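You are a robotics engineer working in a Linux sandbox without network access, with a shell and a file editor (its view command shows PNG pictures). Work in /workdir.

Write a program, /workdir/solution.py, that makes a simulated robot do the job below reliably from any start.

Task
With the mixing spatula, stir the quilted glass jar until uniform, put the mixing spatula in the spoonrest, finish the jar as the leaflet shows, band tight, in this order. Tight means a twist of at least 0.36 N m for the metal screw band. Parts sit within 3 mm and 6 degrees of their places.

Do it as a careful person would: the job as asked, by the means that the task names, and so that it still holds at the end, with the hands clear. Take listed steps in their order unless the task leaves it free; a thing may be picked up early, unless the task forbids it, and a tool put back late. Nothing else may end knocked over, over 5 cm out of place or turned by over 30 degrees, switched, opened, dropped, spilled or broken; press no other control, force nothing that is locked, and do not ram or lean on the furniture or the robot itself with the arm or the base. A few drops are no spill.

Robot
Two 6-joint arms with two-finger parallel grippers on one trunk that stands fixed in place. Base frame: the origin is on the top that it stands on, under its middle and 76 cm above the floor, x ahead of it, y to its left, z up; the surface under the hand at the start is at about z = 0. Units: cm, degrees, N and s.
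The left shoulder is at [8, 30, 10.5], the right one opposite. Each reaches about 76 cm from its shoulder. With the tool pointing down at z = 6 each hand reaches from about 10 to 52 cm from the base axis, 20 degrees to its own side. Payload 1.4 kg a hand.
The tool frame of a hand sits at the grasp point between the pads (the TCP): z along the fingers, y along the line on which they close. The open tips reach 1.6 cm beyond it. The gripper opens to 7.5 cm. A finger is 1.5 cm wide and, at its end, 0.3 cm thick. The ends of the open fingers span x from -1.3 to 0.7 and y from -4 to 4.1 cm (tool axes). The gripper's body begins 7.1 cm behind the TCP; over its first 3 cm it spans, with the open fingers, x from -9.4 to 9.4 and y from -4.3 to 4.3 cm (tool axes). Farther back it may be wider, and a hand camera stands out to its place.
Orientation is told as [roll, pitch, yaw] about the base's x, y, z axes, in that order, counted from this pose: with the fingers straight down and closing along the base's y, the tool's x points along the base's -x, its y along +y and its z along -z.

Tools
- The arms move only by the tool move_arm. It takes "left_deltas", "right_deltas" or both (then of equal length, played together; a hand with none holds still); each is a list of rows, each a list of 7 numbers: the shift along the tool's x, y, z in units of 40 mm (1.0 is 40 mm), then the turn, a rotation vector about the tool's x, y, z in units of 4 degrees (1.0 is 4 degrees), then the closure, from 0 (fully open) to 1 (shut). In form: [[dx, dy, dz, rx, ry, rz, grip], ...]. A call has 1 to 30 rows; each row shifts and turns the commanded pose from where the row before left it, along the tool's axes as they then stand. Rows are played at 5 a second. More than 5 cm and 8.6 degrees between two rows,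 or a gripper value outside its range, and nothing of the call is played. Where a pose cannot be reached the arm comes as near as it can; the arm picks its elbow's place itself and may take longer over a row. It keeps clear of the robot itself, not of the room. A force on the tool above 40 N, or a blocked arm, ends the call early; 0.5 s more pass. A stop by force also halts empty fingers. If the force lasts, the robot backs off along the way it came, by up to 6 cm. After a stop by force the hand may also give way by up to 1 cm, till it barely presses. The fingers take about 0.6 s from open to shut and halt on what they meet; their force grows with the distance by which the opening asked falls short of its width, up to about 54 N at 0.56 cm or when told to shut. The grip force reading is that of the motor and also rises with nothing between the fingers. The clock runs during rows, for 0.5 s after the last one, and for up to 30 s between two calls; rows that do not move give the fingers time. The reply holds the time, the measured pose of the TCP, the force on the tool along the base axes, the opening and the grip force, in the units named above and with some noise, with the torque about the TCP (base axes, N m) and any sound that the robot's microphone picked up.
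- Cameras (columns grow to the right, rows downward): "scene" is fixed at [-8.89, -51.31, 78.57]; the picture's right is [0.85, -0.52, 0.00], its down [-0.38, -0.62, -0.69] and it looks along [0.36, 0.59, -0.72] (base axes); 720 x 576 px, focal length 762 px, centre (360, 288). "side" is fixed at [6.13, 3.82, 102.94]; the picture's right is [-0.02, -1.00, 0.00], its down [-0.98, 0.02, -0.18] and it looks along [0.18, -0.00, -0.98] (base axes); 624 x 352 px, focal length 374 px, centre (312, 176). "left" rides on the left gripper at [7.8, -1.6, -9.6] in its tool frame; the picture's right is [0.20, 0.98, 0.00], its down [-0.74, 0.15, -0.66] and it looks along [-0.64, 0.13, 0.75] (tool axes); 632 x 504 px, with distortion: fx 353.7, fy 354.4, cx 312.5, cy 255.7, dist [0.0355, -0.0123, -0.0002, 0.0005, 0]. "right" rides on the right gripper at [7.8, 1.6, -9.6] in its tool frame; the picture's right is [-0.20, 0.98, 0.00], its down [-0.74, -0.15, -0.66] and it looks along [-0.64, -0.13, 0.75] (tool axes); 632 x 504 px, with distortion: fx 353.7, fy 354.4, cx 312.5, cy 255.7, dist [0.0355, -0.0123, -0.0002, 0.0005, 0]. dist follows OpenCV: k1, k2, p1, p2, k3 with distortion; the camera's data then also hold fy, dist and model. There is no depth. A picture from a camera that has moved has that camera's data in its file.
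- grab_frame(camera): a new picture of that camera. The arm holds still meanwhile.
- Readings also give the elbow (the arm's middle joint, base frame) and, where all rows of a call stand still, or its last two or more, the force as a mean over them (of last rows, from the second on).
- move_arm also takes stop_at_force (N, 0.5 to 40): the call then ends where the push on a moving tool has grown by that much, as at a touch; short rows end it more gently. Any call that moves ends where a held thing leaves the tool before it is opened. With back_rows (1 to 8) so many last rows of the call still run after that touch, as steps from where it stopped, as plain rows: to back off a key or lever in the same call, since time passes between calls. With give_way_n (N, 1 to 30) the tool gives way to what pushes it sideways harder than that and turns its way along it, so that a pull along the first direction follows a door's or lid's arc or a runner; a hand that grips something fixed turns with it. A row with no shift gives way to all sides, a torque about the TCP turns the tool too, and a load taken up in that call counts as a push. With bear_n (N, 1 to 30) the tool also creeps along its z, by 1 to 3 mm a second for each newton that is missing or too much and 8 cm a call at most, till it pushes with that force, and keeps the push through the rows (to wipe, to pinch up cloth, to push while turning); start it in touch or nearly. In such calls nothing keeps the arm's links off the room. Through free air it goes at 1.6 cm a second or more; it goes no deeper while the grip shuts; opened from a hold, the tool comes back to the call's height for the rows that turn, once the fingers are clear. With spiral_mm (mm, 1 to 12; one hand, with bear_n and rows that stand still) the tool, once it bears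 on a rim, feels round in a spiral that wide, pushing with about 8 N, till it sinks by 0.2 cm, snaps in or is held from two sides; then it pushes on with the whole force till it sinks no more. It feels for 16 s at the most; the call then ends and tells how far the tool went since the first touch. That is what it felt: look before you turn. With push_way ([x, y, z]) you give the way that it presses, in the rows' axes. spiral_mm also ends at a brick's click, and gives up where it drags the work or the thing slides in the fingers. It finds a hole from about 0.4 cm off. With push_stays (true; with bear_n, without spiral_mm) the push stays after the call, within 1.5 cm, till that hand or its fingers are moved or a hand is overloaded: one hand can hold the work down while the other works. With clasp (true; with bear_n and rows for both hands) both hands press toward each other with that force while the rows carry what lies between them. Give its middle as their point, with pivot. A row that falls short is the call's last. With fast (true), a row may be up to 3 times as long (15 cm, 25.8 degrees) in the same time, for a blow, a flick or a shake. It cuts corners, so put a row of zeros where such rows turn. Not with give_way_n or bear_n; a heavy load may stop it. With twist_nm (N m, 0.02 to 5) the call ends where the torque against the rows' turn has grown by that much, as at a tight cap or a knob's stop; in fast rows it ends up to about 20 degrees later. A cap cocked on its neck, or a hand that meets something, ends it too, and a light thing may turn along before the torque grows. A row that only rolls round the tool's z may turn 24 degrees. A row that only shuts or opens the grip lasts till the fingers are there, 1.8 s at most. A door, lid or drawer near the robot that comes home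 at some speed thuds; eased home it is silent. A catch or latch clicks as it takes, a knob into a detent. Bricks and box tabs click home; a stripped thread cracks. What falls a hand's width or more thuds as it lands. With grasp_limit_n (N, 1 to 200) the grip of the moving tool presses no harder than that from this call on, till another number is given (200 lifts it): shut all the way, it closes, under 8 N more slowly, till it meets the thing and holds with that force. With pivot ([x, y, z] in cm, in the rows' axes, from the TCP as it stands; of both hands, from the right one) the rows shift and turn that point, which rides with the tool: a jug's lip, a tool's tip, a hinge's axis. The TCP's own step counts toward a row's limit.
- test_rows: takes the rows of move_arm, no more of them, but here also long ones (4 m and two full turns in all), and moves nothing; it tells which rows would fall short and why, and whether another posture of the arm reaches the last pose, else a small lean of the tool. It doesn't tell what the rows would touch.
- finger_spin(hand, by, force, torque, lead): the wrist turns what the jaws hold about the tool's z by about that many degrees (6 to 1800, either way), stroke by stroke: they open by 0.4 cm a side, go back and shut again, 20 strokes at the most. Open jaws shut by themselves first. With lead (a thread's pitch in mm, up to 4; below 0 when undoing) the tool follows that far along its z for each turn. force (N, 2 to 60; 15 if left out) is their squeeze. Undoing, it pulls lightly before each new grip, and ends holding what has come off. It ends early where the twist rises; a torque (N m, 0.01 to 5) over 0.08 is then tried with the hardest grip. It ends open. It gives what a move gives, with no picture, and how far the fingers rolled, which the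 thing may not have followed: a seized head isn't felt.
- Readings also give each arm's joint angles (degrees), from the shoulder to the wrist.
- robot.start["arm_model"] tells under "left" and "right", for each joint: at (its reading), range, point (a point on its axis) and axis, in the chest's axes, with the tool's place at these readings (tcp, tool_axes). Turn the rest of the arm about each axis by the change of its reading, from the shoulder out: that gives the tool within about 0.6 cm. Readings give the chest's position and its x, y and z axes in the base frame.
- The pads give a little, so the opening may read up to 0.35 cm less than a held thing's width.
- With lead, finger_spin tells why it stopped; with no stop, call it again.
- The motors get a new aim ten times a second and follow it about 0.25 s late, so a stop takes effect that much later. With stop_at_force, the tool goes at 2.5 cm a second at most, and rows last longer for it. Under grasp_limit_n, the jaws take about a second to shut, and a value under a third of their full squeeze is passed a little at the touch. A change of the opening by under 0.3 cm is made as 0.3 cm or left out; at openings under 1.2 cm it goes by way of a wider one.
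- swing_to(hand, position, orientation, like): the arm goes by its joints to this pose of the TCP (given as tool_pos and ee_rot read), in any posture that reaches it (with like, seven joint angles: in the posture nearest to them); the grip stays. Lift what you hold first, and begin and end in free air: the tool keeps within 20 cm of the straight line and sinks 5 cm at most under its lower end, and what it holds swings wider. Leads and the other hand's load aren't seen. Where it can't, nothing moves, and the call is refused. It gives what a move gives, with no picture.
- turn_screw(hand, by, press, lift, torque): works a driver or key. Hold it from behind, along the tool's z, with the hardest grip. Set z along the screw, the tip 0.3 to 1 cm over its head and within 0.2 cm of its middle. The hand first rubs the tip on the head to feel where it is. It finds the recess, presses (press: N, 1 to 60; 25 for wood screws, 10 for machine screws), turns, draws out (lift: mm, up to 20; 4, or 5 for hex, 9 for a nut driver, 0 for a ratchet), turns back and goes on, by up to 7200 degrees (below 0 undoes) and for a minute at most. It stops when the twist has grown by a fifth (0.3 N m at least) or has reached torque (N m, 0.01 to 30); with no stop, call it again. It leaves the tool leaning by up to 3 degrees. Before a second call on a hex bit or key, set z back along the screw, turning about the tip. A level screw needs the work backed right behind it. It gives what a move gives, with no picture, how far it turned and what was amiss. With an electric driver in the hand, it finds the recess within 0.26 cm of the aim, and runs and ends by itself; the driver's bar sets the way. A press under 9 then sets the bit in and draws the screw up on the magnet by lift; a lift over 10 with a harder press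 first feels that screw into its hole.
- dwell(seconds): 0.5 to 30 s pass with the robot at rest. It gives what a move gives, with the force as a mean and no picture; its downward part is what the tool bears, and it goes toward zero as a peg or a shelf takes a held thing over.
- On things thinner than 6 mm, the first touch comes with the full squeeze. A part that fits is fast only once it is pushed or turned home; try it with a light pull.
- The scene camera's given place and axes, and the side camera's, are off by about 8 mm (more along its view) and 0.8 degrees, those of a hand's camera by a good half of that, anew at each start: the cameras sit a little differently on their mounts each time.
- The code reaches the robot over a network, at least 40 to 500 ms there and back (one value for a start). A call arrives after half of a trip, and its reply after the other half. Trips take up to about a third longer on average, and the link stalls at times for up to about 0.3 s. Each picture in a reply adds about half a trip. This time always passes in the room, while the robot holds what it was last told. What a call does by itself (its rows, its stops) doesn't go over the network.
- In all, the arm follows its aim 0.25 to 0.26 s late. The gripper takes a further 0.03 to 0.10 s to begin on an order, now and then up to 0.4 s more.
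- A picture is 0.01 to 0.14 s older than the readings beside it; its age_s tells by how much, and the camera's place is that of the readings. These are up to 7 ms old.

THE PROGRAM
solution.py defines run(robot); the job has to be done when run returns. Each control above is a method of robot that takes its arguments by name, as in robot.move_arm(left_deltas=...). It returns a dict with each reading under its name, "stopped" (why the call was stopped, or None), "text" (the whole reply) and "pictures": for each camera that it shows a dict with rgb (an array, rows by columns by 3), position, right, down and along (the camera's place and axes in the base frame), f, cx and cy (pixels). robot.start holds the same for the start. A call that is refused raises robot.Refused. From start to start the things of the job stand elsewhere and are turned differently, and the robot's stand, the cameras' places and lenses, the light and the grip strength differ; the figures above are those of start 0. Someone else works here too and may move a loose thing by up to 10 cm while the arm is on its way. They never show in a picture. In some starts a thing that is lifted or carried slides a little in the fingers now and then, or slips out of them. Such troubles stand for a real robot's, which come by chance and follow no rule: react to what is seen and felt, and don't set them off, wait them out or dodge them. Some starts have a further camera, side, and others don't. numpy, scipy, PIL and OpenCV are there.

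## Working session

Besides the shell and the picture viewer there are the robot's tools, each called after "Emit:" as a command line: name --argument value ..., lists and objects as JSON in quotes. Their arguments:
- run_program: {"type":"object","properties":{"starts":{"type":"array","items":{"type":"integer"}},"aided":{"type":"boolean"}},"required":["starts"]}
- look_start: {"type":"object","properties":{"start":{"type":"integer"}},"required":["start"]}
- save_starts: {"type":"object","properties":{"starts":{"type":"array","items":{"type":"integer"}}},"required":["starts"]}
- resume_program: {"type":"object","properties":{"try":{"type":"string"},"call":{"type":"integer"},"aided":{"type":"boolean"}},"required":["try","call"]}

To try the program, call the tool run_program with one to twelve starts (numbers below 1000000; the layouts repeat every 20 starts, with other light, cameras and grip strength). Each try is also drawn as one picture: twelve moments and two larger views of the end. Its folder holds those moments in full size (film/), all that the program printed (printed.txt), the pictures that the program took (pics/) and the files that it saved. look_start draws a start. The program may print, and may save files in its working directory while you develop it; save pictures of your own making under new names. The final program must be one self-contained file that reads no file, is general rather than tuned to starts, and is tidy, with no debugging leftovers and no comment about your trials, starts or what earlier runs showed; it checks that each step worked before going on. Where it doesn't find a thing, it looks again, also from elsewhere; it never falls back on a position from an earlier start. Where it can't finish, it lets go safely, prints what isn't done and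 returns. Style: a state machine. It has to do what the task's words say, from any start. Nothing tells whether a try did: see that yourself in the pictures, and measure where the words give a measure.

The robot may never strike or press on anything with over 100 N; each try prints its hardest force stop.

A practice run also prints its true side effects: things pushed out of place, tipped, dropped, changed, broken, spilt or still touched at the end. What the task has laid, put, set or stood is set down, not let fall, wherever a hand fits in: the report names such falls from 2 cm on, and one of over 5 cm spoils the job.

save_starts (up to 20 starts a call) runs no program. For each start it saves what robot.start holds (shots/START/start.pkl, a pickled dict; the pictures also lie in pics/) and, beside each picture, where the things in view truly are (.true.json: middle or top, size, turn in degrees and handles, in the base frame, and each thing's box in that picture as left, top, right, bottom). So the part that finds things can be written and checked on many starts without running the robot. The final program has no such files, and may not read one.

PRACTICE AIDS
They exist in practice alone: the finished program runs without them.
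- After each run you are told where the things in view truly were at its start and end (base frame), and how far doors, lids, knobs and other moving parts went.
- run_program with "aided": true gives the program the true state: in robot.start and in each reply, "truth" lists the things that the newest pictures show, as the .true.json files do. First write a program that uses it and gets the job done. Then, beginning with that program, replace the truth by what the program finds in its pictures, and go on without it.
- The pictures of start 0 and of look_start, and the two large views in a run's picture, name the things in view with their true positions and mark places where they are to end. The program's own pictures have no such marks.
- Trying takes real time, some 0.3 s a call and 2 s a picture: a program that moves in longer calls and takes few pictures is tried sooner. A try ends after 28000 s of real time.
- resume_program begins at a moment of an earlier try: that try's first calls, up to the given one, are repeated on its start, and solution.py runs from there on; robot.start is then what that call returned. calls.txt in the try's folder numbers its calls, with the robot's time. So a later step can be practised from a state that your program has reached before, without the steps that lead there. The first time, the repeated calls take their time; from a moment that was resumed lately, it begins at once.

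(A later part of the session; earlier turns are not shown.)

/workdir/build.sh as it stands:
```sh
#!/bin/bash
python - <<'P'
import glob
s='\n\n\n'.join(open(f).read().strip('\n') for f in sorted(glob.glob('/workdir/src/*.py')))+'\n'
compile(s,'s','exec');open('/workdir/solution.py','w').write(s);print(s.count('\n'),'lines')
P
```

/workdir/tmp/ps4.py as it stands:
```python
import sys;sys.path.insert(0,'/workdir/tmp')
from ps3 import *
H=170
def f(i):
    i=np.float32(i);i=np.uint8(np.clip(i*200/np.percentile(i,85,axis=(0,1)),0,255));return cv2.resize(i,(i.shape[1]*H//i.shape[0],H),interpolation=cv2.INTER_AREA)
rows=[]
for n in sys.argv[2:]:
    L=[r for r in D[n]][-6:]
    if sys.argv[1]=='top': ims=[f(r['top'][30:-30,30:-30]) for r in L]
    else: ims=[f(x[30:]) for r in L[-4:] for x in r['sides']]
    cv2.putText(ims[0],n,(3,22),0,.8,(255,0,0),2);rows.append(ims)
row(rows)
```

Emit:
run_program --starts '[1,2,3,4,6,7,8,10,11,13,15,17]' --aided true

```text
start 1: the program ran to its end; ended at 631 s after 217 calls; force stops 0; side effects: spatula is still touched; picture: runs/067_start1/film.png
truly, at the start (base frame, cm): mixing spatula middle [25.9, -13.3, 0.3], turned -12.0 degrees; quilted glass jar middle [31.1, 5.1, 5.1], turned -90.0 degrees; spoonrest inside top [42.0, -7.5, 0.4], turned -90.0 degrees; flat metal lid middle [21.4, 16.1, 2.1], turned -90.0 degrees; round scrub label middle [43.2, 30.9, 3.9], turned -91.0 degrees; jar collar middle [41.8, 12.6, 1.7], turned -91.0 degrees; small wooden scoop middle [46.4, 24.5, 4.5], turned -91.0 degrees; essential oil vial middle [46.3, 19.0, 3.6], turned -91.0 degrees; metal screw band middle [28.5, 24.9, 0.8], turned -60.0 degrees; jar finishing board middle [42.7, 20.0, 2.0], turned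 -91.0 degrees; lid middle [33.5, 41.5, 7.5], turned -80.0 degrees; vanilla cap middle [26.0, 34.5, 9.8], turned -78.0 degrees; medium measuring spoon middle [30.9, -25.0, 0.6], turned 7.0 degrees; small measuring spoon middle [29.1, -29.9, 0.5], turned -2.0 degrees; lavender oil bottle middle [33.5, 41.5, 4.0], turned -80.0 degrees; vanilla extract bottle middle [26.0, 34.5, 5.1], turned -78.0 degrees
truly, at the end (base frame, cm): mixing spatula middle [31.5, 4.9, 21.7], turned 129.0 degrees; quilted glass jar middle [31.5, 4.9, 5.1], turned -92.0 degrees; spoonrest inside top [42.0, -7.5, 0.4], turned -90.0 degrees; flat metal lid middle [21.4, 16.1, 2.1], turned -90.0 degrees; round scrub label middle [43.2, 30.9, 3.9], turned -91.0 degrees; jar collar middle [41.8, 12.6, 1.7], turned -91.0 degrees; small wooden scoop middle [46.4, 24.5, 4.5], turned -91.0 degrees; essential oil vial middle [46.3, 19.0, 3.6], turned -91.0 degrees; metal screw band middle [28.5, 24.9, 0.8], turned -60.0 degrees; wooden lid rest middle [21.4, 16.1, 1.0], turned -90.0 degrees; large measuring spoon middle [31.5, -4.2, 0.9], turned 20.0 degrees; vanilla cap middle [26.0, 34.5, 9.8], turned -78.0 degrees; spoonrest middle [42.0, -7.5, 0.6], turned -90.0 degrees; vanilla extract bottle middle [26.0, 34.5, 5.1], turned -78.0 degrees; jar finishing board middle [42.7, 20.0, 2.0], turned -91.0 degrees; jar leaflet middle [59.0, 8.0, 13.3], turned -90.0 degrees
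truly, parts that move: kitchen scale tare button slides from 0 (shut) to 2 (open) mm: -0 at the start, -0 to -0 on the way, -0 at the end
until 217

start 2: the program ran to its end; ended at 635 s after 217 calls; force stops 0; side effects: spatula is still touched; picture: runs/067_start2/film.png
truly, at the start (base frame, cm): mixing spatula middle [17.6, -14.3, 0.3], turned -10.0 degrees; quilted glass jar middle [31.1, 5.1, 5.1], turned -90.0 degrees; spoonrest inside top [42.0, -7.5, 0.4], turned -90.0 degrees; flat metal lid middle [20.5, 13.7, 2.1], turned -82.0 degrees; round scrub label middle [43.4, 30.4, 3.9], turned -90.0 degrees; jar collar middle [42.2, 12.1, 1.7], turned -90.0 degrees; small wooden scoop middle [46.6, 24.0, 4.5], turned -90.0 degrees; essential oil vial middle [46.6, 18.5, 3.6], turned -90.0 degrees; metal screw band middle [28.5, 24.9, 0.8], turned -60.0 degrees; jar finishing board middle [43.0, 19.5, 2.0], turned -90.0 degrees; lid middle [33.5, 41.5, 7.5], turned -80.0 degrees; vanilla cap middle [26.0, 34.5, 9.8], turned -78.0 degrees; medium measuring spoon middle [30.9, -25.0, 0.6], turned 7.0 degrees; small measuring spoon middle [29.1, -29.9, 0.5], turned -2.0 degrees; lavender oil bottle middle [33.5, 41.5, 4.0], turned -80.0 degrees; vanilla extract bottle middle [26.0, 34.5, 5.1], turned -78.0 degrees
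truly, at the end (base frame, cm): mixing spatula middle [31.1, 4.8, 21.8], turned 87.0 degrees; quilted glass jar middle [31.5, 4.7, 5.1], turned -91.0 degrees; spoonrest inside top [42.0, -7.5, 0.4], turned -90.0 degrees; flat metal lid middle [20.5, 13.7, 2.1], turned -82.0 degrees; round scrub label middle [43.4, 30.4, 3.9], turned -90.0 degrees; jar collar middle [42.2, 12.1, 1.7], turned -90.0 degrees; small wooden scoop middle [46.6, 24.0, 4.5], turned -90.0 degrees; essential oil vial middle [46.6, 18.5, 3.6], turned -90.0 degrees; metal screw band middle [28.5, 24.9, 0.8], turned -60.0 degrees; wooden lid rest middle [20.5, 13.7, 1.0], turned -82.0 degrees; large measuring spoon middle [31.5, -4.2, 0.9], turned 20.0 degrees; vanilla cap middle [26.0, 34.5, 9.8], turned -78.0 degrees; jar finishing board middle [43.0, 19.5, 2.0], turned -90.0 degrees; vanilla extract bottle middle [26.0, 34.5, 5.1], turned -78.0 degrees; spoonrest middle [42.0, -7.5, 0.6], turned -90.0 degrees; jar leaflet middle [59.1, 6.6, 13.3], turned -90.0 degrees
until 217

start 3: the program ran to its end; ended at 586 s after 217 calls; force stops 0; side effects: spatula is still touched; picture: runs/067_start3/film.png
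truly, at the start (base frame, cm): mixing spatula middle [28.2, -18.2, 0.3], turned 1.0 degrees; quilted glass jar middle [31.1, 5.1, 5.1], turned -90.0 degrees; spoonrest inside top [42.0, -7.5, 0.4], turned -90.0 degrees; flat metal lid middle [22.7, 14.5, 2.1], turned -71.0 degrees; round scrub label middle [43.4, 30.4, 3.9], turned -90.0 degrees; jar collar middle [42.2, 12.1, 1.7], turned -90.0 degrees; small wooden scoop middle [46.6, 24.0, 4.5], turned -90.0 degrees; essential oil vial middle [46.6, 18.5, 3.6], turned -90.0 degrees; metal screw band middle [28.5, 24.9, 0.8], turned -60.0 degrees; jar finishing board middle [43.0, 19.5, 2.0], turned -90.0 degrees; lid middle [33.5, 41.5, 7.5], turned -80.0 degrees; vanilla cap middle [26.0, 34.5, 9.8], turned -78.0 degrees; medium measuring spoon middle [30.9, -25.0, 0.6], turned 7.0 degrees; small measuring spoon middle [29.1, -29.9, 0.5], turned -2.0 degrees; lavender oil bottle middle [33.5, 41.5, 4.0], turned -80.0 degrees; vanilla extract bottle middle [26.0, 34.5, 5.1], turned -78.0 degrees
truly, at the end (base frame, cm): mixing spatula middle [31.1, 5.1, 21.2], turned -44.0 degrees; quilted glass jar middle [31.4, 4.9, 5.1], turned -90.0 degrees; spoonrest inside top [42.0, -7.5, 0.4], turned -90.0 degrees; flat metal lid middle [22.7, 14.5, 2.1], turned -71.0 degrees; round scrub label middle [43.4, 30.4, 3.9], turned -90.0 degrees; jar collar middle [42.2, 12.1, 1.7], turned -90.0 degrees; small wooden scoop middle [46.6, 24.0, 4.5], turned -90.0 degrees; essential oil vial middle [46.6, 18.5, 3.6], turned -90.0 degrees; metal screw band middle [28.5, 24.9, 0.8], turned -60.0 degrees; wooden lid rest middle [22.7, 14.5, 1.0], turned -71.0 degrees; large measuring spoon middle [31.5, -4.2, 0.9], turned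 20.0 degrees; jar finishing board middle [43.0, 19.5, 2.0], turned -90.0 degrees; vanilla extract bottle middle [26.0, 34.5, 5.1], turned -78.0 degrees; spoonrest middle [42.0, -7.5, 0.6], turned -90.0 degrees; jar leaflet middle [59.6, 7.1, 13.3], turned -91.0 degrees; lid middle [33.5, 41.5, 7.5], turned -80.0 degrees
truly, parts that move: kitchen scale tare button slides from 0 (shut) to 2 (open) mm: -0 at the start, -0 to -0 on the way, -0 at the end
until 217

start 4: the program ran to its end; ended at 592 s after 217 calls; force stops 0; side effects: spatula is still touched; picture: runs/067_start4/film.png
truly, at the start (base frame, cm): mixing spatula middle [27.0, -16.6, 0.3], turned -18.0 degrees; quilted glass jar middle [31.1, 5.1, 5.1], turned -90.0 degrees; spoonrest inside top [42.0, -7.5, 0.4], turned -90.0 degrees; flat metal lid middle [21.3, 15.0, 2.1], turned -87.0 degrees; round scrub label middle [43.4, 30.4, 3.9], turned -90.0 degrees; jar collar middle [42.2, 12.1, 1.7], turned -90.0 degrees; small wooden scoop middle [46.6, 24.0, 4.5], turned -90.0 degrees; essential oil vial middle [46.6, 18.5, 3.6], turned -90.0 degrees; metal screw band middle [28.5, 24.9, 0.8], turned -60.0 degrees; jar finishing board middle [43.0, 19.5, 2.0], turned -90.0 degrees; lid middle [33.5, 41.5, 7.5], turned -80.0 degrees; vanilla cap middle [26.0, 34.5, 9.8], turned -78.0 degrees; medium measuring spoon middle [30.9, -25.0, 0.6], turned 7.0 degrees; small measuring spoon middle [29.1, -29.9, 0.5], turned -2.0 degrees; lavender oil bottle middle [33.5, 41.5, 4.0], turned -80.0 degrees; vanilla extract bottle middle [26.0, 34.5, 5.1], turned -78.0 degrees
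truly, at the end (base frame, cm): mixing spatula middle [31.2, 4.3, 22.0], turned -17.0 degrees; quilted glass jar middle [31.3, 4.4, 5.1], turned -91.0 degrees; spoonrest inside top [42.0, -7.5, 0.4], turned -90.0 degrees; flat metal lid middle [21.3, 15.0, 2.1], turned -87.0 degrees; round scrub label middle [43.4, 30.4, 3.9], turned -90.0 degrees; jar collar middle [42.2, 12.1, 1.7], turned -90.0 degrees; small wooden scoop middle [46.6, 24.0, 4.5], turned -90.0 degrees; essential oil vial middle [46.6, 18.5, 3.6], turned -90.0 degrees; metal screw band middle [28.5, 24.9, 0.8], turned -60.0 degrees; wooden lid rest middle [21.3, 15.0, 1.0], turned -87.0 degrees; large measuring spoon middle [31.5, -4.2, 0.9], turned 20.0 degrees; vanilla cap middle [26.0, 34.5, 9.8], turned -78.0 degrees; spoonrest middle [42.0, -7.5, 0.6], turned -90.0 degrees; jar finishing board middle [43.0, 19.5, 2.0], turned -90.0 degrees; vanilla extract bottle middle [26.0, 34.5, 5.1], turned -78.0 degrees; jar leaflet middle [59.5, 9.6, 13.3], turned -91.0 degrees
truly, parts that move: kitchen scale tare button slides from 0 (shut) to 2 (open) mm: -0 at the start, -0 to -0 on the way, -0 at the end
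until 217

start 6: the program ran to its end; ended at 642 s after 217 calls; force stops 0; side effects: spatula is still touched; picture: runs/067_start6/film.png
truly, at the start (base frame, cm): mixing spatula middle [26.5, -16.3, 0.3], turned -25.0 degrees; quilted glass jar middle [31.1, 5.1, 5.1], turned -90.0 degrees; spoonrest inside top [42.0, -7.5, 0.4], turned -90.0 degrees; flat metal lid middle [23.9, 15.5, 2.1], turned -83.0 degrees; round scrub label middle [43.4, 30.4, 3.9], turned -90.0 degrees; jar collar middle [42.2, 12.1, 1.7], turned -90.0 degrees; small wooden scoop middle [46.6, 24.0, 4.5], turned -90.0 degrees; essential oil vial middle [46.6, 18.5, 3.6], turned -90.0 degrees; metal screw band middle [28.5, 24.9, 0.8], turned -60.0 degrees; jar finishing board middle [43.0, 19.5, 2.0], turned -90.0 degrees; lid middle [33.5, 41.5, 7.5], turned -80.0 degrees; vanilla cap middle [26.0, 34.5, 9.8], turned -78.0 degrees; medium measuring spoon middle [30.9, -25.0, 0.6], turned 7.0 degrees; small measuring spoon middle [29.1, -29.9, 0.5], turned -2.0 degrees; lavender oil bottle middle [33.5, 41.5, 4.0], turned -80.0 degrees; vanilla extract bottle middle [26.0, 34.5, 5.1], turned -78.0 degrees
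truly, at the end (base frame, cm): mixing spatula middle [31.5, 4.7, 22.1], turned 146.0 degrees; quilted glass jar middle [31.5, 4.8, 5.1], turned -93.0 degrees; spoonrest inside top [42.0, -7.5, 0.4], turned -90.0 degrees; flat metal lid middle [23.9, 15.5, 2.1], turned -83.0 degrees; round scrub label middle [43.4, 30.4, 3.9], turned -90.0 degrees; jar collar middle [42.2, 12.1, 1.7], turned -90.0 degrees; small wooden scoop middle [46.6, 24.0, 4.5], turned -90.0 degrees; essential oil vial middle [46.6, 18.5, 3.6], turned -90.0 degrees; metal screw band middle [28.5, 24.9, 0.8], turned -60.0 degrees; wooden lid rest middle [23.9, 15.5, 1.0], turned -83.0 degrees; large measuring spoon middle [31.5, -4.2, 0.9], turned 20.0 degrees; vanilla cap middle [26.0, 34.5, 9.8], turned -78.0 degrees; jar finishing board middle [43.0, 19.5, 2.0], turned -90.0 degrees; vanilla extract bottle middle [26.0, 34.5, 5.1], turned -78.0 degrees; spoonrest middle [42.0, -7.5, 0.6], turned -90.0 degrees; jar leaflet middle [59.7, 8.7, 13.3], turned -90.0 degrees
until 217

start 7: the program ran to its end; ended at 594 s after 218 calls; force stops 0; side effects: spatula is still touched; picture: runs/067_start7/film.png
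truly, at the start (base frame, cm): mixing spatula middle [19.8, -16.6, 0.3], turned -2.0 degrees; quilted glass jar middle [31.1, 5.1, 5.1], turned -90.0 degrees; spoonrest inside top [42.0, -7.5, 0.4], turned -90.0 degrees; flat metal lid middle [25.3, 15.3, 2.1], turned -90.0 degrees; round scrub label middle [43.1, 29.9, 3.9], turned -91.0 degrees; jar collar middle [41.7, 11.6, 1.7], turned -91.0 degrees; small wooden scoop middle [46.2, 23.4, 4.5], turned -91.0 degrees; essential oil vial middle [46.2, 17.9, 3.6], turned -91.0 degrees; metal screw band middle [28.5, 24.9, 0.8], turned -60.0 degrees; jar finishing board middle [42.6, 19.0, 2.0], turned -91.0 degrees; lid middle [33.5, 41.5, 7.5], turned -80.0 degrees; vanilla cap middle [26.0, 34.5, 9.8], turned -78.0 degrees; medium measuring spoon middle [30.9, -25.0, 0.6], turned 7.0 degrees; small measuring spoon middle [29.1, -29.9, 0.5], turned -2.0 degrees; lavender oil bottle middle [33.5, 41.5, 4.0], turned -80.0 degrees; vanilla extract bottle middle [26.0, 34.5, 5.1], turned -78.0 degrees
truly, at the end (base frame, cm): mixing spatula middle [31.4, 4.7, 21.9], turned 142.0 degrees; quilted glass jar middle [31.6, 4.8, 5.1], turned -93.0 degrees; spoonrest inside top [42.0, -7.5, 0.4], turned -90.0 degrees; flat metal lid middle [25.3, 15.3, 2.1], turned -90.0 degrees; round scrub label middle [43.1, 29.9, 3.9], turned -91.0 degrees; jar collar middle [41.7, 11.6, 1.7], turned -91.0 degrees; small wooden scoop middle [46.2, 23.4, 4.5], turned -91.0 degrees; essential oil vial middle [46.2, 17.9, 3.6], turned -91.0 degrees; metal screw band middle [28.5, 24.9, 0.8], turned -60.0 degrees; wooden lid rest middle [25.3, 15.3, 1.0], turned -90.0 degrees; large measuring spoon middle [31.5, -4.2, 0.9], turned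 20.0 degrees; vanilla cap middle [26.0, 34.5, 9.8], turned -78.0 degrees; jar finishing board middle [42.6, 19.0, 2.0], turned -91.0 degrees; vanilla extract bottle middle [26.0, 34.5, 5.1], turned -78.0 degrees; spoonrest middle [42.0, -7.5, 0.6], turned -90.0 degrees; jar leaflet middle [60.4, 7.0, 13.3], turned -90.0 degrees
truly, parts that move: kitchen scale tare button slides from 0 (shut) to 2 (open) mm: -0 at the start, -0 to -0 on the way, -0 at the end
until 218

start 8: the program ran to its end; ended at 652 s after 217 calls; force stops 0; side effects: spatula is still touched; picture: runs/067_start8/film.png
truly, at the start (base frame, cm): mixing spatula middle [24.7, -13.4, 0.3], turned -8.0 degrees; quilted glass jar middle [31.1, 5.1, 5.1], turned -90.0 degrees; spoonrest inside top [42.0, -7.5, 0.4], turned -90.0 degrees; flat metal lid middle [26.0, 14.8, 2.1], turned -86.0 degrees; round scrub label middle [42.6, 30.9, 3.9], turned -88.0 degrees; jar collar middle [41.9, 12.6, 1.7], turned -88.0 degrees; small wooden scoop middle [46.0, 24.6, 4.5], turned -88.0 degrees; essential oil vial middle [46.1, 19.1, 3.6], turned -88.0 degrees; metal screw band middle [28.5, 24.9, 0.8], turned -60.0 degrees; jar finishing board middle [42.5, 20.0, 2.0], turned -88.0 degrees; lid middle [33.5, 41.5, 7.5], turned -80.0 degrees; vanilla cap middle [26.0, 34.5, 9.8], turned -78.0 degrees; medium measuring spoon middle [30.9, -25.0, 0.6], turned 7.0 degrees; small measuring spoon middle [29.1, -29.9, 0.5], turned -2.0 degrees; lavender oil bottle middle [33.5, 41.5, 4.0], turned -80.0 degrees; vanilla extract bottle middle [26.0, 34.5, 5.1], turned -78.0 degrees
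truly, at the end (base frame, cm): mixing spatula middle [31.1, 4.9, 22.1], turned 161.0 degrees; quilted glass jar middle [31.3, 4.9, 5.1], turned -91.0 degrees; spoonrest inside top [42.0, -7.5, 0.4], turned -90.0 degrees; flat metal lid middle [26.0, 14.8, 2.1], turned -86.0 degrees; round scrub label middle [42.6, 30.9, 3.9], turned -88.0 degrees; jar collar middle [41.9, 12.6, 1.7], turned -88.0 degrees; small wooden scoop middle [46.0, 24.6, 4.5], turned -88.0 degrees; essential oil vial middle [46.1, 19.1, 3.6], turned -88.0 degrees; metal screw band middle [28.5, 24.9, 0.8], turned -60.0 degrees; wooden lid rest middle [26.0, 14.8, 1.0], turned -86.0 degrees; large measuring spoon middle [31.5, -4.2, 0.9], turned 20.0 degrees; vanilla cap middle [26.0, 34.5, 9.8], turned -78.0 degrees; vanilla extract bottle middle [26.0, 34.5, 5.1], turned -78.0 degrees; jar finishing board middle [42.5, 20.0, 2.0], turned -88.0 degrees; spoonrest middle [42.0, -7.5, 0.6], turned -90.0 degrees; jar leaflet middle [59.5, 7.6, 13.3], turned -90.0 degrees
truly, parts that move: kitchen scale tare button slides from 0 (shut) to 2 (open) mm: -0 at the start, -0 to -0 on the way, -0 at the end
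until 217

start 10: the program ran to its end; ended at 656 s after 246 calls; force stops 0; side effects: spatula is still touched; picture: runs/067_start10/film.png
truly, at the start (base frame, cm): mixing spatula middle [16.6, -14.0, 0.3], turned 7.0 degrees; quilted glass jar middle [31.1, 5.1, 5.1], turned -90.0 degrees; spoonrest inside top [42.0, -7.5, 0.4], turned -90.0 degrees; flat metal lid middle [24.9, 15.5, 2.1], turned -89.0 degrees; round scrub label middle [43.4, 30.4, 3.9], turned -90.0 degrees; jar collar middle [42.2, 12.1, 1.7], turned -90.0 degrees; small wooden scoop middle [46.6, 24.0, 4.5], turned -90.0 degrees; essential oil vial middle [46.6, 18.5, 3.6], turned -90.0 degrees; metal screw band middle [28.5, 24.9, 0.8], turned -60.0 degrees; jar finishing board middle [43.0, 19.5, 2.0], turned -90.0 degrees; lid middle [33.5, 41.5, 7.5], turned -80.0 degrees; vanilla cap middle [26.0, 34.5, 9.8], turned -78.0 degrees; medium measuring spoon middle [30.9, -25.0, 0.6], turned 7.0 degrees; small measuring spoon middle [29.1, -29.9, 0.5], turned -2.0 degrees; lavender oil bottle middle [33.5, 41.5, 4.0], turned -80.0 degrees; vanilla extract bottle middle [26.0, 34.5, 5.1], turned -78.0 degrees
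truly, at the end (base frame, cm): mixing spatula middle [31.5, 4.8, 21.2], turned -125.0 degrees; quilted glass jar middle [31.5, 4.7, 5.1], turned -91.0 degrees; spoonrest inside top [42.0, -7.5, 0.4], turned -90.0 degrees; flat metal lid middle [24.9, 15.5, 2.1], turned -89.0 degrees; round scrub label middle [43.4, 30.4, 3.9], turned -90.0 degrees; jar collar middle [42.2, 12.1, 1.7], turned -90.0 degrees; small wooden scoop middle [46.6, 24.0, 4.5], turned -90.0 degrees; essential oil vial middle [46.6, 18.5, 3.6], turned -90.0 degrees; metal screw band middle [28.5, 24.9, 0.8], turned -60.0 degrees; wooden lid rest middle [24.9, 15.5, 1.0], turned -89.0 degrees; large measuring spoon middle [31.5, -4.2, 0.9], turned 20.0 degrees; spoonrest middle [42.0, -7.5, 0.6], turned -90.0 degrees; jar finishing board middle [43.0, 19.5, 2.0], turned -90.0 degrees; vanilla extract bottle middle [26.0, 34.5, 5.1], turned -78.0 degrees; jar leaflet middle [59.0, 8.0, 13.3], turned -90.0 degrees; lavender oil bottle middle [33.5, 41.5, 4.0], turned -80.0 degrees
truly, parts that move: kitchen scale tare button slides from 0 (shut) to 2 (open) mm: -0 at the start, -0 to -0 on the way, -0 at the end
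! take the spatula 68  the spatula is no longer where it was
until 246

start 11: the program ran to its end; ended at 724 s after 250 calls; force stops 0; side effects: spatula is still touched; picture: runs/067_start11/film.png
truly, at the start (base frame, cm): mixing spatula middle [24.7, -19.0, 0.3], turned 3.0 degrees; quilted glass jar middle [31.1, 5.1, 5.1], turned -90.0 degrees; spoonrest inside top [42.0, -7.5, 0.4], turned -90.0 degrees; flat metal lid middle [20.4, 13.9, 2.1], turned -101.0 degrees; round scrub label middle [43.4, 30.4, 3.9], turned -90.0 degrees; jar collar middle [42.2, 12.1, 1.7], turned -90.0 degrees; small wooden scoop middle [46.6, 24.0, 4.5], turned -90.0 degrees; essential oil vial middle [46.6, 18.5, 3.6], turned -90.0 degrees; metal screw band middle [28.5, 24.9, 0.8], turned -60.0 degrees; jar finishing board middle [43.0, 19.5, 2.0], turned -90.0 degrees; lid middle [33.5, 41.5, 7.5], turned -80.0 degrees; vanilla cap middle [26.0, 34.5, 9.8], turned -78.0 degrees; medium measuring spoon middle [30.9, -25.0, 0.6], turned 7.0 degrees; small measuring spoon middle [29.1, -29.9, 0.5], turned -2.0 degrees; lavender oil bottle middle [33.5, 41.5, 4.0], turned -80.0 degrees; vanilla extract bottle middle [26.0, 34.5, 5.1], turned -78.0 degrees
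truly, at the end (base frame, cm): mixing spatula middle [31.3, 4.6, 21.8], turned 105.0 degrees; quilted glass jar middle [31.5, 4.7, 5.1], turned -92.0 degrees; spoonrest inside top [42.0, -7.5, 0.4], turned -90.0 degrees; flat metal lid middle [20.4, 13.9, 2.1], turned -101.0 degrees; round scrub label middle [43.4, 30.4, 3.9], turned -90.0 degrees; jar collar middle [42.2, 12.1, 1.7], turned -90.0 degrees; small wooden scoop middle [46.6, 24.0, 4.5], turned -90.0 degrees; essential oil vial middle [46.6, 18.5, 3.6], turned -90.0 degrees; metal screw band middle [28.5, 24.9, 0.8], turned -60.0 degrees; wooden lid rest middle [20.4, 13.9, 1.0], turned -101.0 degrees; large measuring spoon middle [31.5, -4.2, 0.9], turned 20.0 degrees; vanilla cap middle [26.0, 34.5, 9.8], turned -78.0 degrees; jar finishing board middle [43.0, 19.5, 2.0], turned -90.0 degrees; vanilla extract bottle middle [26.0, 34.5, 5.1], turned -78.0 degrees; spoonrest middle [42.0, -7.5, 0.6], turned -90.0 degrees; jar leaflet middle [59.6, 7.9, 13.3], turned -89.0 degrees
truly, parts that move: kitchen scale tare button slides from 0 (shut) to 2 (open) mm: -0 at the start, -0 to -0 on the way, -0 at the end
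until 250

start 13: the program ran to its end; ended at 605 s after 218 calls; force stops 0; side effects: spatula is still touched; picture: runs/067_start13/film.png
truly, at the start (base frame, cm): mixing spatula middle [25.8, -16.3, 0.3], turned 2.0 degrees; quilted glass jar middle [31.1, 5.1, 5.1], turned -90.0 degrees; spoonrest inside top [42.0, -7.5, 0.4], turned -90.0 degrees; flat metal lid middle [25.6, 14.4, 2.1], turned -93.0 degrees; round scrub label middle [43.4, 30.4, 3.9], turned -90.0 degrees; jar collar middle [42.2, 12.1, 1.7], turned -90.0 degrees; small wooden scoop middle [46.6, 24.0, 4.5], turned -90.0 degrees; essential oil vial middle [46.6, 18.5, 3.6], turned -90.0 degrees; metal screw band middle [28.5, 24.9, 0.8], turned -60.0 degrees; jar finishing board middle [43.0, 19.5, 2.0], turned -90.0 degrees; lid middle [33.5, 41.5, 7.5], turned -80.0 degrees; vanilla cap middle [26.0, 34.5, 9.8], turned -78.0 degrees; medium measuring spoon middle [30.9, -25.0, 0.6], turned 7.0 degrees; lavender oil bottle middle [33.5, 41.5, 4.0], turned -80.0 degrees; small measuring spoon middle [29.1, -29.9, 0.5], turned -2.0 degrees; vanilla extract bottle middle [26.0, 34.5, 5.1], turned -78.0 degrees
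truly, at the end (base frame, cm): mixing spatula middle [30.9, 5.5, 21.9], turned -143.0 degrees; quilted glass jar middle [31.5, 5.1, 5.1], turned -92.0 degrees; spoonrest inside top [42.0, -7.5, 0.4], turned -90.0 degrees; flat metal lid middle [25.6, 14.4, 2.1], turned -93.0 degrees; round scrub label middle [43.4, 30.4, 3.9], turned -90.0 degrees; jar collar middle [42.2, 12.1, 1.7], turned -90.0 degrees; small wooden scoop middle [46.6, 24.0, 4.5], turned -90.0 degrees; essential oil vial middle [46.6, 18.5, 3.6], turned -90.0 degrees; metal screw band middle [28.5, 24.9, 0.8], turned -60.0 degrees; wooden lid rest middle [25.6, 14.4, 1.0], turned -93.0 degrees; large measuring spoon middle [31.5, -4.2, 0.9], turned 20.0 degrees; vanilla cap middle [26.0, 34.5, 9.8], turned -78.0 degrees; vanilla extract bottle middle [26.0, 34.5, 5.1], turned -78.0 degrees; jar finishing board middle [43.0, 19.5, 2.0], turned -90.0 degrees; spoonrest middle [42.0, -7.5, 0.6], turned -90.0 degrees; jar leaflet middle [60.2, 7.4, 13.3], turned -90.0 degrees
until 218

start 15: the program ran to its end; ended at 646 s after 245 calls; force stops 0; side effects: spatula is still touched; picture: runs/067_start15/film.png
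truly, at the start (base frame, cm): mixing spatula middle [22.6, -16.6, 0.3], turned -19.0 degrees; quilted glass jar middle [31.1, 5.1, 5.1], turned -90.0 degrees; spoonrest inside top [42.0, -7.5, 0.4], turned -90.0 degrees; flat metal lid middle [25.3, 14.9, 2.1], turned -106.0 degrees; round scrub label middle [43.4, 30.4, 3.9], turned -90.0 degrees; jar collar middle [42.2, 12.1, 1.7], turned -90.0 degrees; small wooden scoop middle [46.6, 24.0, 4.5], turned -90.0 degrees; essential oil vial middle [46.6, 18.5, 3.6], turned -90.0 degrees; metal screw band middle [28.5, 24.9, 0.8], turned -60.0 degrees; jar finishing board middle [43.0, 19.5, 2.0], turned -90.0 degrees; lid middle [33.5, 41.5, 7.5], turned -80.0 degrees; vanilla cap middle [26.0, 34.5, 9.8], turned -78.0 degrees; medium measuring spoon middle [30.9, -25.0, 0.6], turned 7.0 degrees; small measuring spoon middle [29.1, -29.9, 0.5], turned -2.0 degrees; lavender oil bottle middle [33.5, 41.5, 4.0], turned -80.0 degrees; vanilla extract bottle middle [26.0, 34.5, 5.1], turned -78.0 degrees
truly, at the end (base frame, cm): mixing spatula middle [31.5, 4.7, 21.7], turned 139.0 degrees; quilted glass jar middle [31.4, 4.8, 5.1], turned -91.0 degrees; spoonrest inside top [42.0, -7.5, 0.4], turned -90.0 degrees; flat metal lid middle [25.3, 14.9, 2.1], turned -106.0 degrees; round scrub label middle [43.4, 30.4, 3.9], turned -90.0 degrees; jar collar middle [42.2, 12.1, 1.7], turned -90.0 degrees; small wooden scoop middle [46.6, 24.0, 4.5], turned -90.0 degrees; essential oil vial middle [46.6, 18.5, 3.6], turned -90.0 degrees; metal screw band middle [28.5, 24.9, 0.8], turned -60.0 degrees; wooden lid rest middle [25.3, 14.9, 1.0], turned -106.0 degrees; large measuring spoon middle [31.5, -4.2, 0.9],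 turned 20.0 degrees; vanilla cap middle [26.0, 34.5, 9.8], turned -78.0 degrees; vanilla extract bottle middle [26.0, 34.5, 5.1], turned -78.0 degrees; spoonrest middle [42.0, -7.5, 0.6], turned -90.0 degrees; jar finishing board middle [43.0, 19.5, 2.0], turned -90.0 degrees; jar leaflet middle [59.4, 7.5, 13.3], turned -89.0 degrees
truly, parts that move: kitchen scale tare button slides from 0 (shut) to 2 (open) mm: -0 at the start, -0 to -0 on the way, -0 at the end
! take the spatula 68  the spatula is no longer where it was
until 245

start 17: the program ran to its end; ended at 645 s after 238 calls; force stops 0; side effects: spatula is still touched; picture: runs/067_start17/film.png
truly, at the start (base frame, cm): mixing spatula middle [18.4, -19.3, 0.3], turned 0.0 degrees; quilted glass jar middle [31.1, 5.1, 5.1], turned -90.0 degrees; spoonrest inside top [42.0, -7.5, 0.4], turned -90.0 degrees; flat metal lid middle [22.0, 14.5, 2.1], turned -95.0 degrees; round scrub label middle [43.4, 30.4, 3.9], turned -90.0 degrees; jar collar middle [42.2, 12.1, 1.7], turned -90.0 degrees; small wooden scoop middle [46.6, 24.0, 4.5], turned -90.0 degrees; essential oil vial middle [46.6, 18.5, 3.6], turned -90.0 degrees; metal screw band middle [28.5, 24.9, 0.8], turned -60.0 degrees; jar finishing board middle [43.0, 19.5, 2.0], turned -90.0 degrees; lid middle [33.5, 41.5, 7.5], turned -80.0 degrees; vanilla cap middle [26.0, 34.5, 9.8], turned -78.0 degrees; medium measuring spoon middle [30.9, -25.0, 0.6], turned 7.0 degrees; small measuring spoon middle [29.1, -29.9, 0.5], turned -2.0 degrees; lavender oil bottle middle [33.5, 41.5, 4.0], turned -80.0 degrees; vanilla extract bottle middle [26.0, 34.5, 5.1], turned -78.0 degrees
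truly, at the end (base frame, cm): mixing spatula middle [31.7, 5.0, 21.0], turned 145.0 degrees; quilted glass jar middle [31.6, 5.0, 5.1], turned -91.0 degrees; spoonrest inside top [42.0, -7.5, 0.4], turned -90.0 degrees; flat metal lid middle [22.0, 14.5, 2.1], turned -95.0 degrees; round scrub label middle [43.4, 30.4, 3.9], turned -90.0 degrees; jar collar middle [42.2, 12.1, 1.7], turned -90.0 degrees; small wooden scoop middle [46.6, 24.0, 4.5], turned -90.0 degrees; essential oil vial middle [46.6, 18.5, 3.6], turned -90.0 degrees; metal screw band middle [28.5, 24.9, 0.8], turned -60.0 degrees; wooden lid rest middle [22.0, 14.5, 1.0], turned -95.0 degrees; large measuring spoon middle [31.5, -4.2, 0.9], turned 20.0 degrees; spoonrest middle [42.0, -7.5, 0.6], turned -90.0 degrees; vanilla extract bottle middle [26.0, 34.5, 5.1], turned -78.0 degrees; jar finishing board middle [43.0, 19.5, 2.0], turned -90.0 degrees; jar leaflet middle [59.8, 9.0, 13.3], turned -89.0 degrees; lid middle [33.5, 41.5, 7.5], turned -80.0 degrees
truly, parts that move: kitchen scale tare button slides from 0 (shut) to 2 (open) mm: -0 at the start, -0 to -0 on the way, -0 at the end
until 238
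```

```bash
cd /workdir && ./build.sh; RUN=067 python tmp/ps3.py; RUN=067 python tmp/ps4.py top eight eightR archB loopB diagB; cp tmp/a.png tmp/b.png; RUN=067 python tmp/ps4.py top star starR trench stab chop2
```

```text
1915 lines
eight    top 0.27 sd 0.18 wall [0.39 0.16 0.03] | 1/0:0.52/1.69 11/2:0.66/3.71 2/3:0.54/1.12 3/4:0.43/9.77 4/3:0.58/6.77 8/2:0.49/4.69
eightR   top 0.23 sd 0.11 wall [0.11 0.06 0.02] | 1/1:0.68/1.66 11/3:0.61/5.48 13/4:0.45/2.6 2/0:0.58/0.88 4/2:0.6/5.73 7/2:0.84/3.87
archB    top 0.18 sd 0.13 wall [0.33 0.22 0.02] | 1/2:0.84/2.62 11/4:0.84/2.51 13/1:0.43/0.59 15/1:0.77/3.83 17/4:0.8/8.68 3/0:0.71/0.81 4/1:0.64/5.41
loopB    top 0.27 sd 0.12 wall [0.18 0.08 0.01] | 1/3:0.9/4.24 10/4:0.51/4.75 15/4:0.63/1.96 17/3:0.57/7.94 2/4:0.57/1.73 3/3:0.47/8.18 4/0:0.34/1.33 8/1:0.57/2.56
diagB    top 0.20 sd 0.14 wall [0.06 0.04 0.01] | 1/4:1.05/5.62 10/3:0.51/2.55 17/2:0.57/5.39 2/1:0.54/0.87 6/0:0.85/4.21 7/3:0.99/5.96 8/4:0.6/1.91
trench   top 0.25 sd 0.13 wall [0.11 0.07 0.01] | 10/0:0.51/0.75 2/2:0.62/1.43 6/3:0.95/4.48 7/4:1.05/6.85 8/3:0.71/2.61
starR    top 0.14 sd 0.11 wall [0.05 0.05 0.01] | 10/1:0.48/1.08 15/3:0.67/1.52 17/0:0.63/3.49 3/2:0.47/7.0 6/2:0.82/3.37 8/0:0.6/2.43
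star     top 0.23 sd 0.17 wall [0.24 0.11 0.01] | 10/2:0.49/0.71 13/2:0.36/0.6 15/0:0.59/2.47 17/1:0.73/5.05 6/1:0.8/4.93 7/0:0.8/3.75
stab     top 0.22 sd 0.15 wall [0.38 0.12 0.03] | 11/0:0.78/2.69 13/3:0.43/1.81 6/4:0.96/6.34 7/1:0.89/5.81
chop2    top 0.17 sd 0.11 wall [0.23 0.07 0.02] | 11/1:0.5/5.14 13/0:0.06/6.02 15/2:0.52/2.57 3/1:0.4/8.35 4/4:0.54/4.88
```

View /workdir/tmp/b.png

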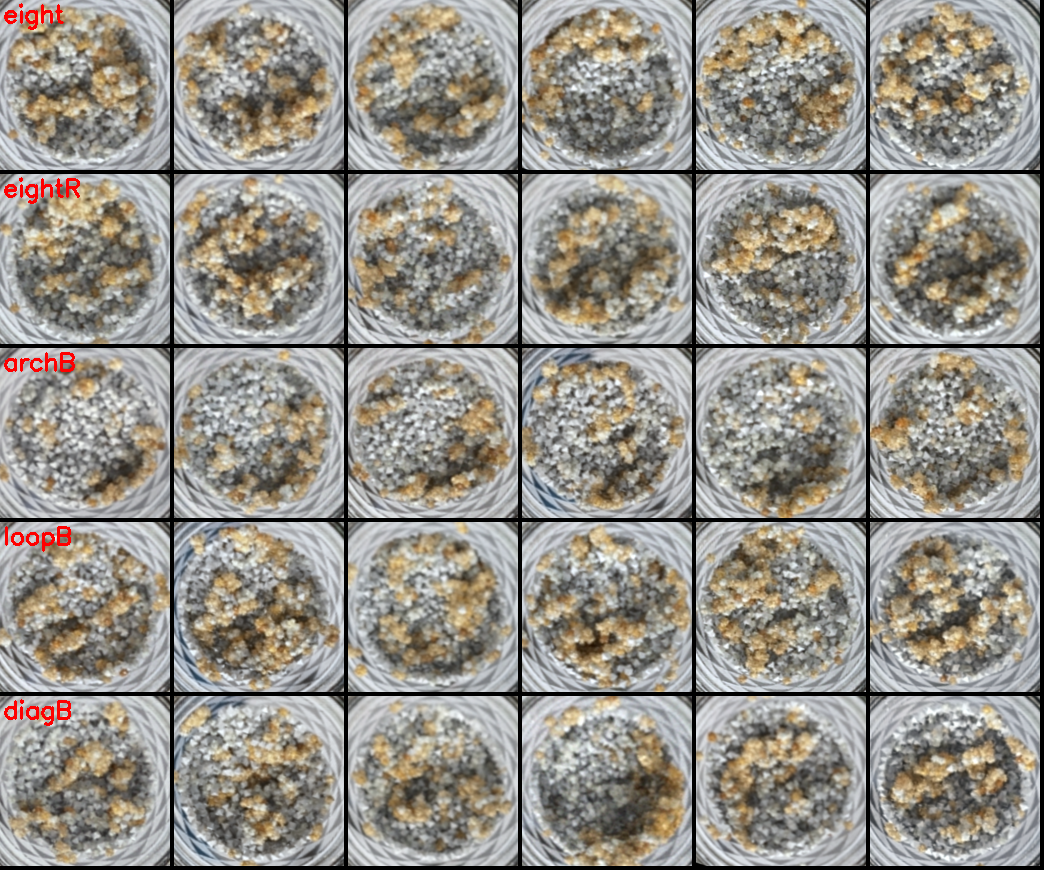

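View /workdir/tmp/a.png

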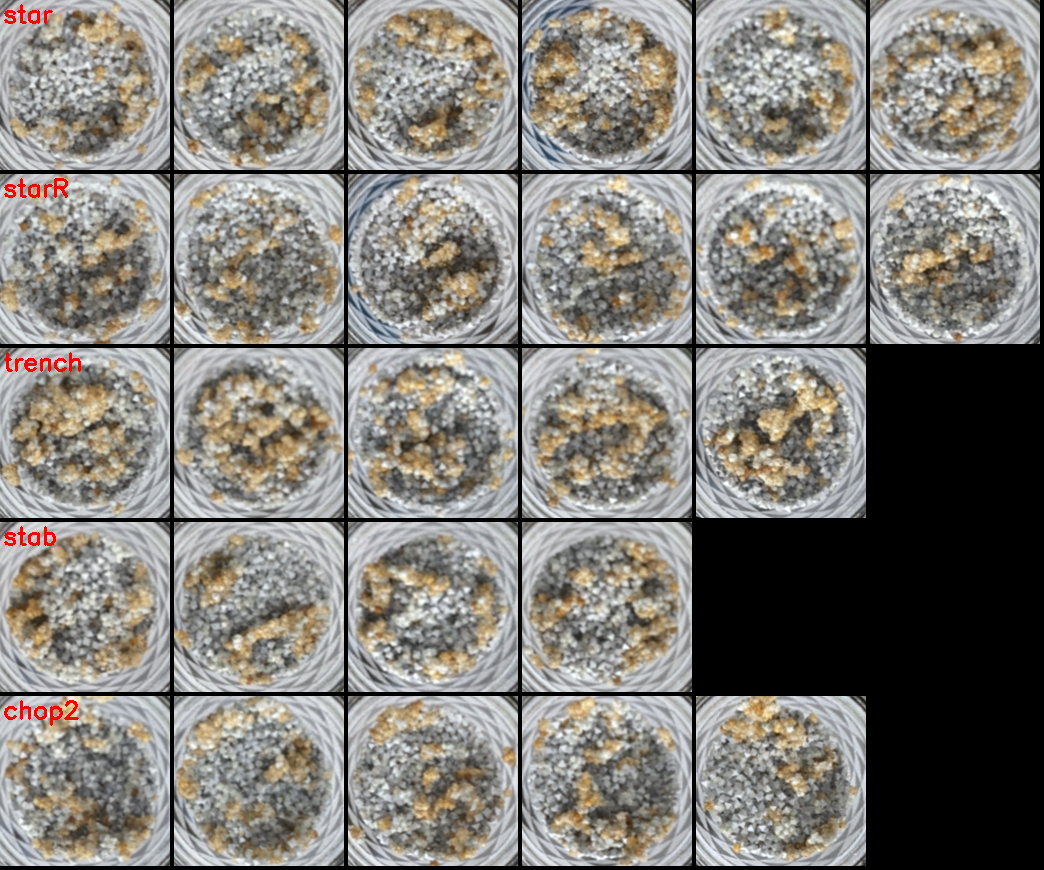

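```bash
cd /workdir; RUN=067 python tmp/ps4.py side starR chop2 archB diagB eightR; for s in 1 3 17; do grep "look" runs/067_start$s/log.txt | cut -c1-110; done
```

```text
look eight 221.7 [31.0, 4.9, 19.5] t92 | jar [31.2, 5.1, 5.1] y-90.0 t0 20:58:41
look eightR 314.9 [31.3, 4.9, 19.5] t92 | jar [31.2, 5.0, 5.1] y-91.0 t0 21:07:34
look archB 407.8 [31.3, 4.7, 19.1] t90 | jar [31.3, 5.0, 5.1] y-91.0 t0 21:15:15
look loopB 501.4 [31.5, 4.7, 19.3] t89 | jar [31.5, 4.9, 5.1] y-92.0 t0 21:23:24
look diagB 593.8 [31.8, 4.6, 19.2] t89 | jar [31.5, 4.9, 5.1] y-92.0 t0 21:34:30
look archB 203.3 [31.0, 4.8, 19.3] t89 | jar [31.2, 5.0, 5.1] y-90.0 t0 20:56:24
look chop2 290.1 [31.2, 5.0, 19.6] t94 | jar [31.2, 5.0, 5.1] y-90.0 t0 21:05:11
look starR 377.3 [30.9, 4.8, 19.8] t90 | jar [31.2, 4.9, 5.1] y-90.0 t0 21:12:14
look loopB 464.1 [31.0, 4.9, 19.5] t89 | jar [31.3, 5.0, 5.1] y-90.0 t0 21:19:33
look eight 551.0 [31.3, 4.8, 19.4] t90 | jar [31.5, 4.9, 5.1] y-90.0 t0 21:28:26
look starR 248.5 [30.9, 5.0, 19.7] t92 | jar [31.2, 5.1, 5.1] y-91.0 t0 20:58:11
look star 338.6 [31.5, 4.8, 19.7] t91 | jar [31.5, 5.1, 5.1] y-90.0 t0 21:06:39
look diagB 428.7 [31.8, 4.8, 19.7] t89 | jar [31.5, 5.1, 5.1] y-91.0 t0 21:14:33
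look loopB 518.9 [31.5, 4.9, 19.8] t92 | jar [31.6, 5.1, 5.1] y-91.0 t0 21:21:55
look archB 608.5 [31.7, 4.7, 20.0] t91 | jar [31.6, 5.0, 5.1] y-91.0 t0 21:31:05
```

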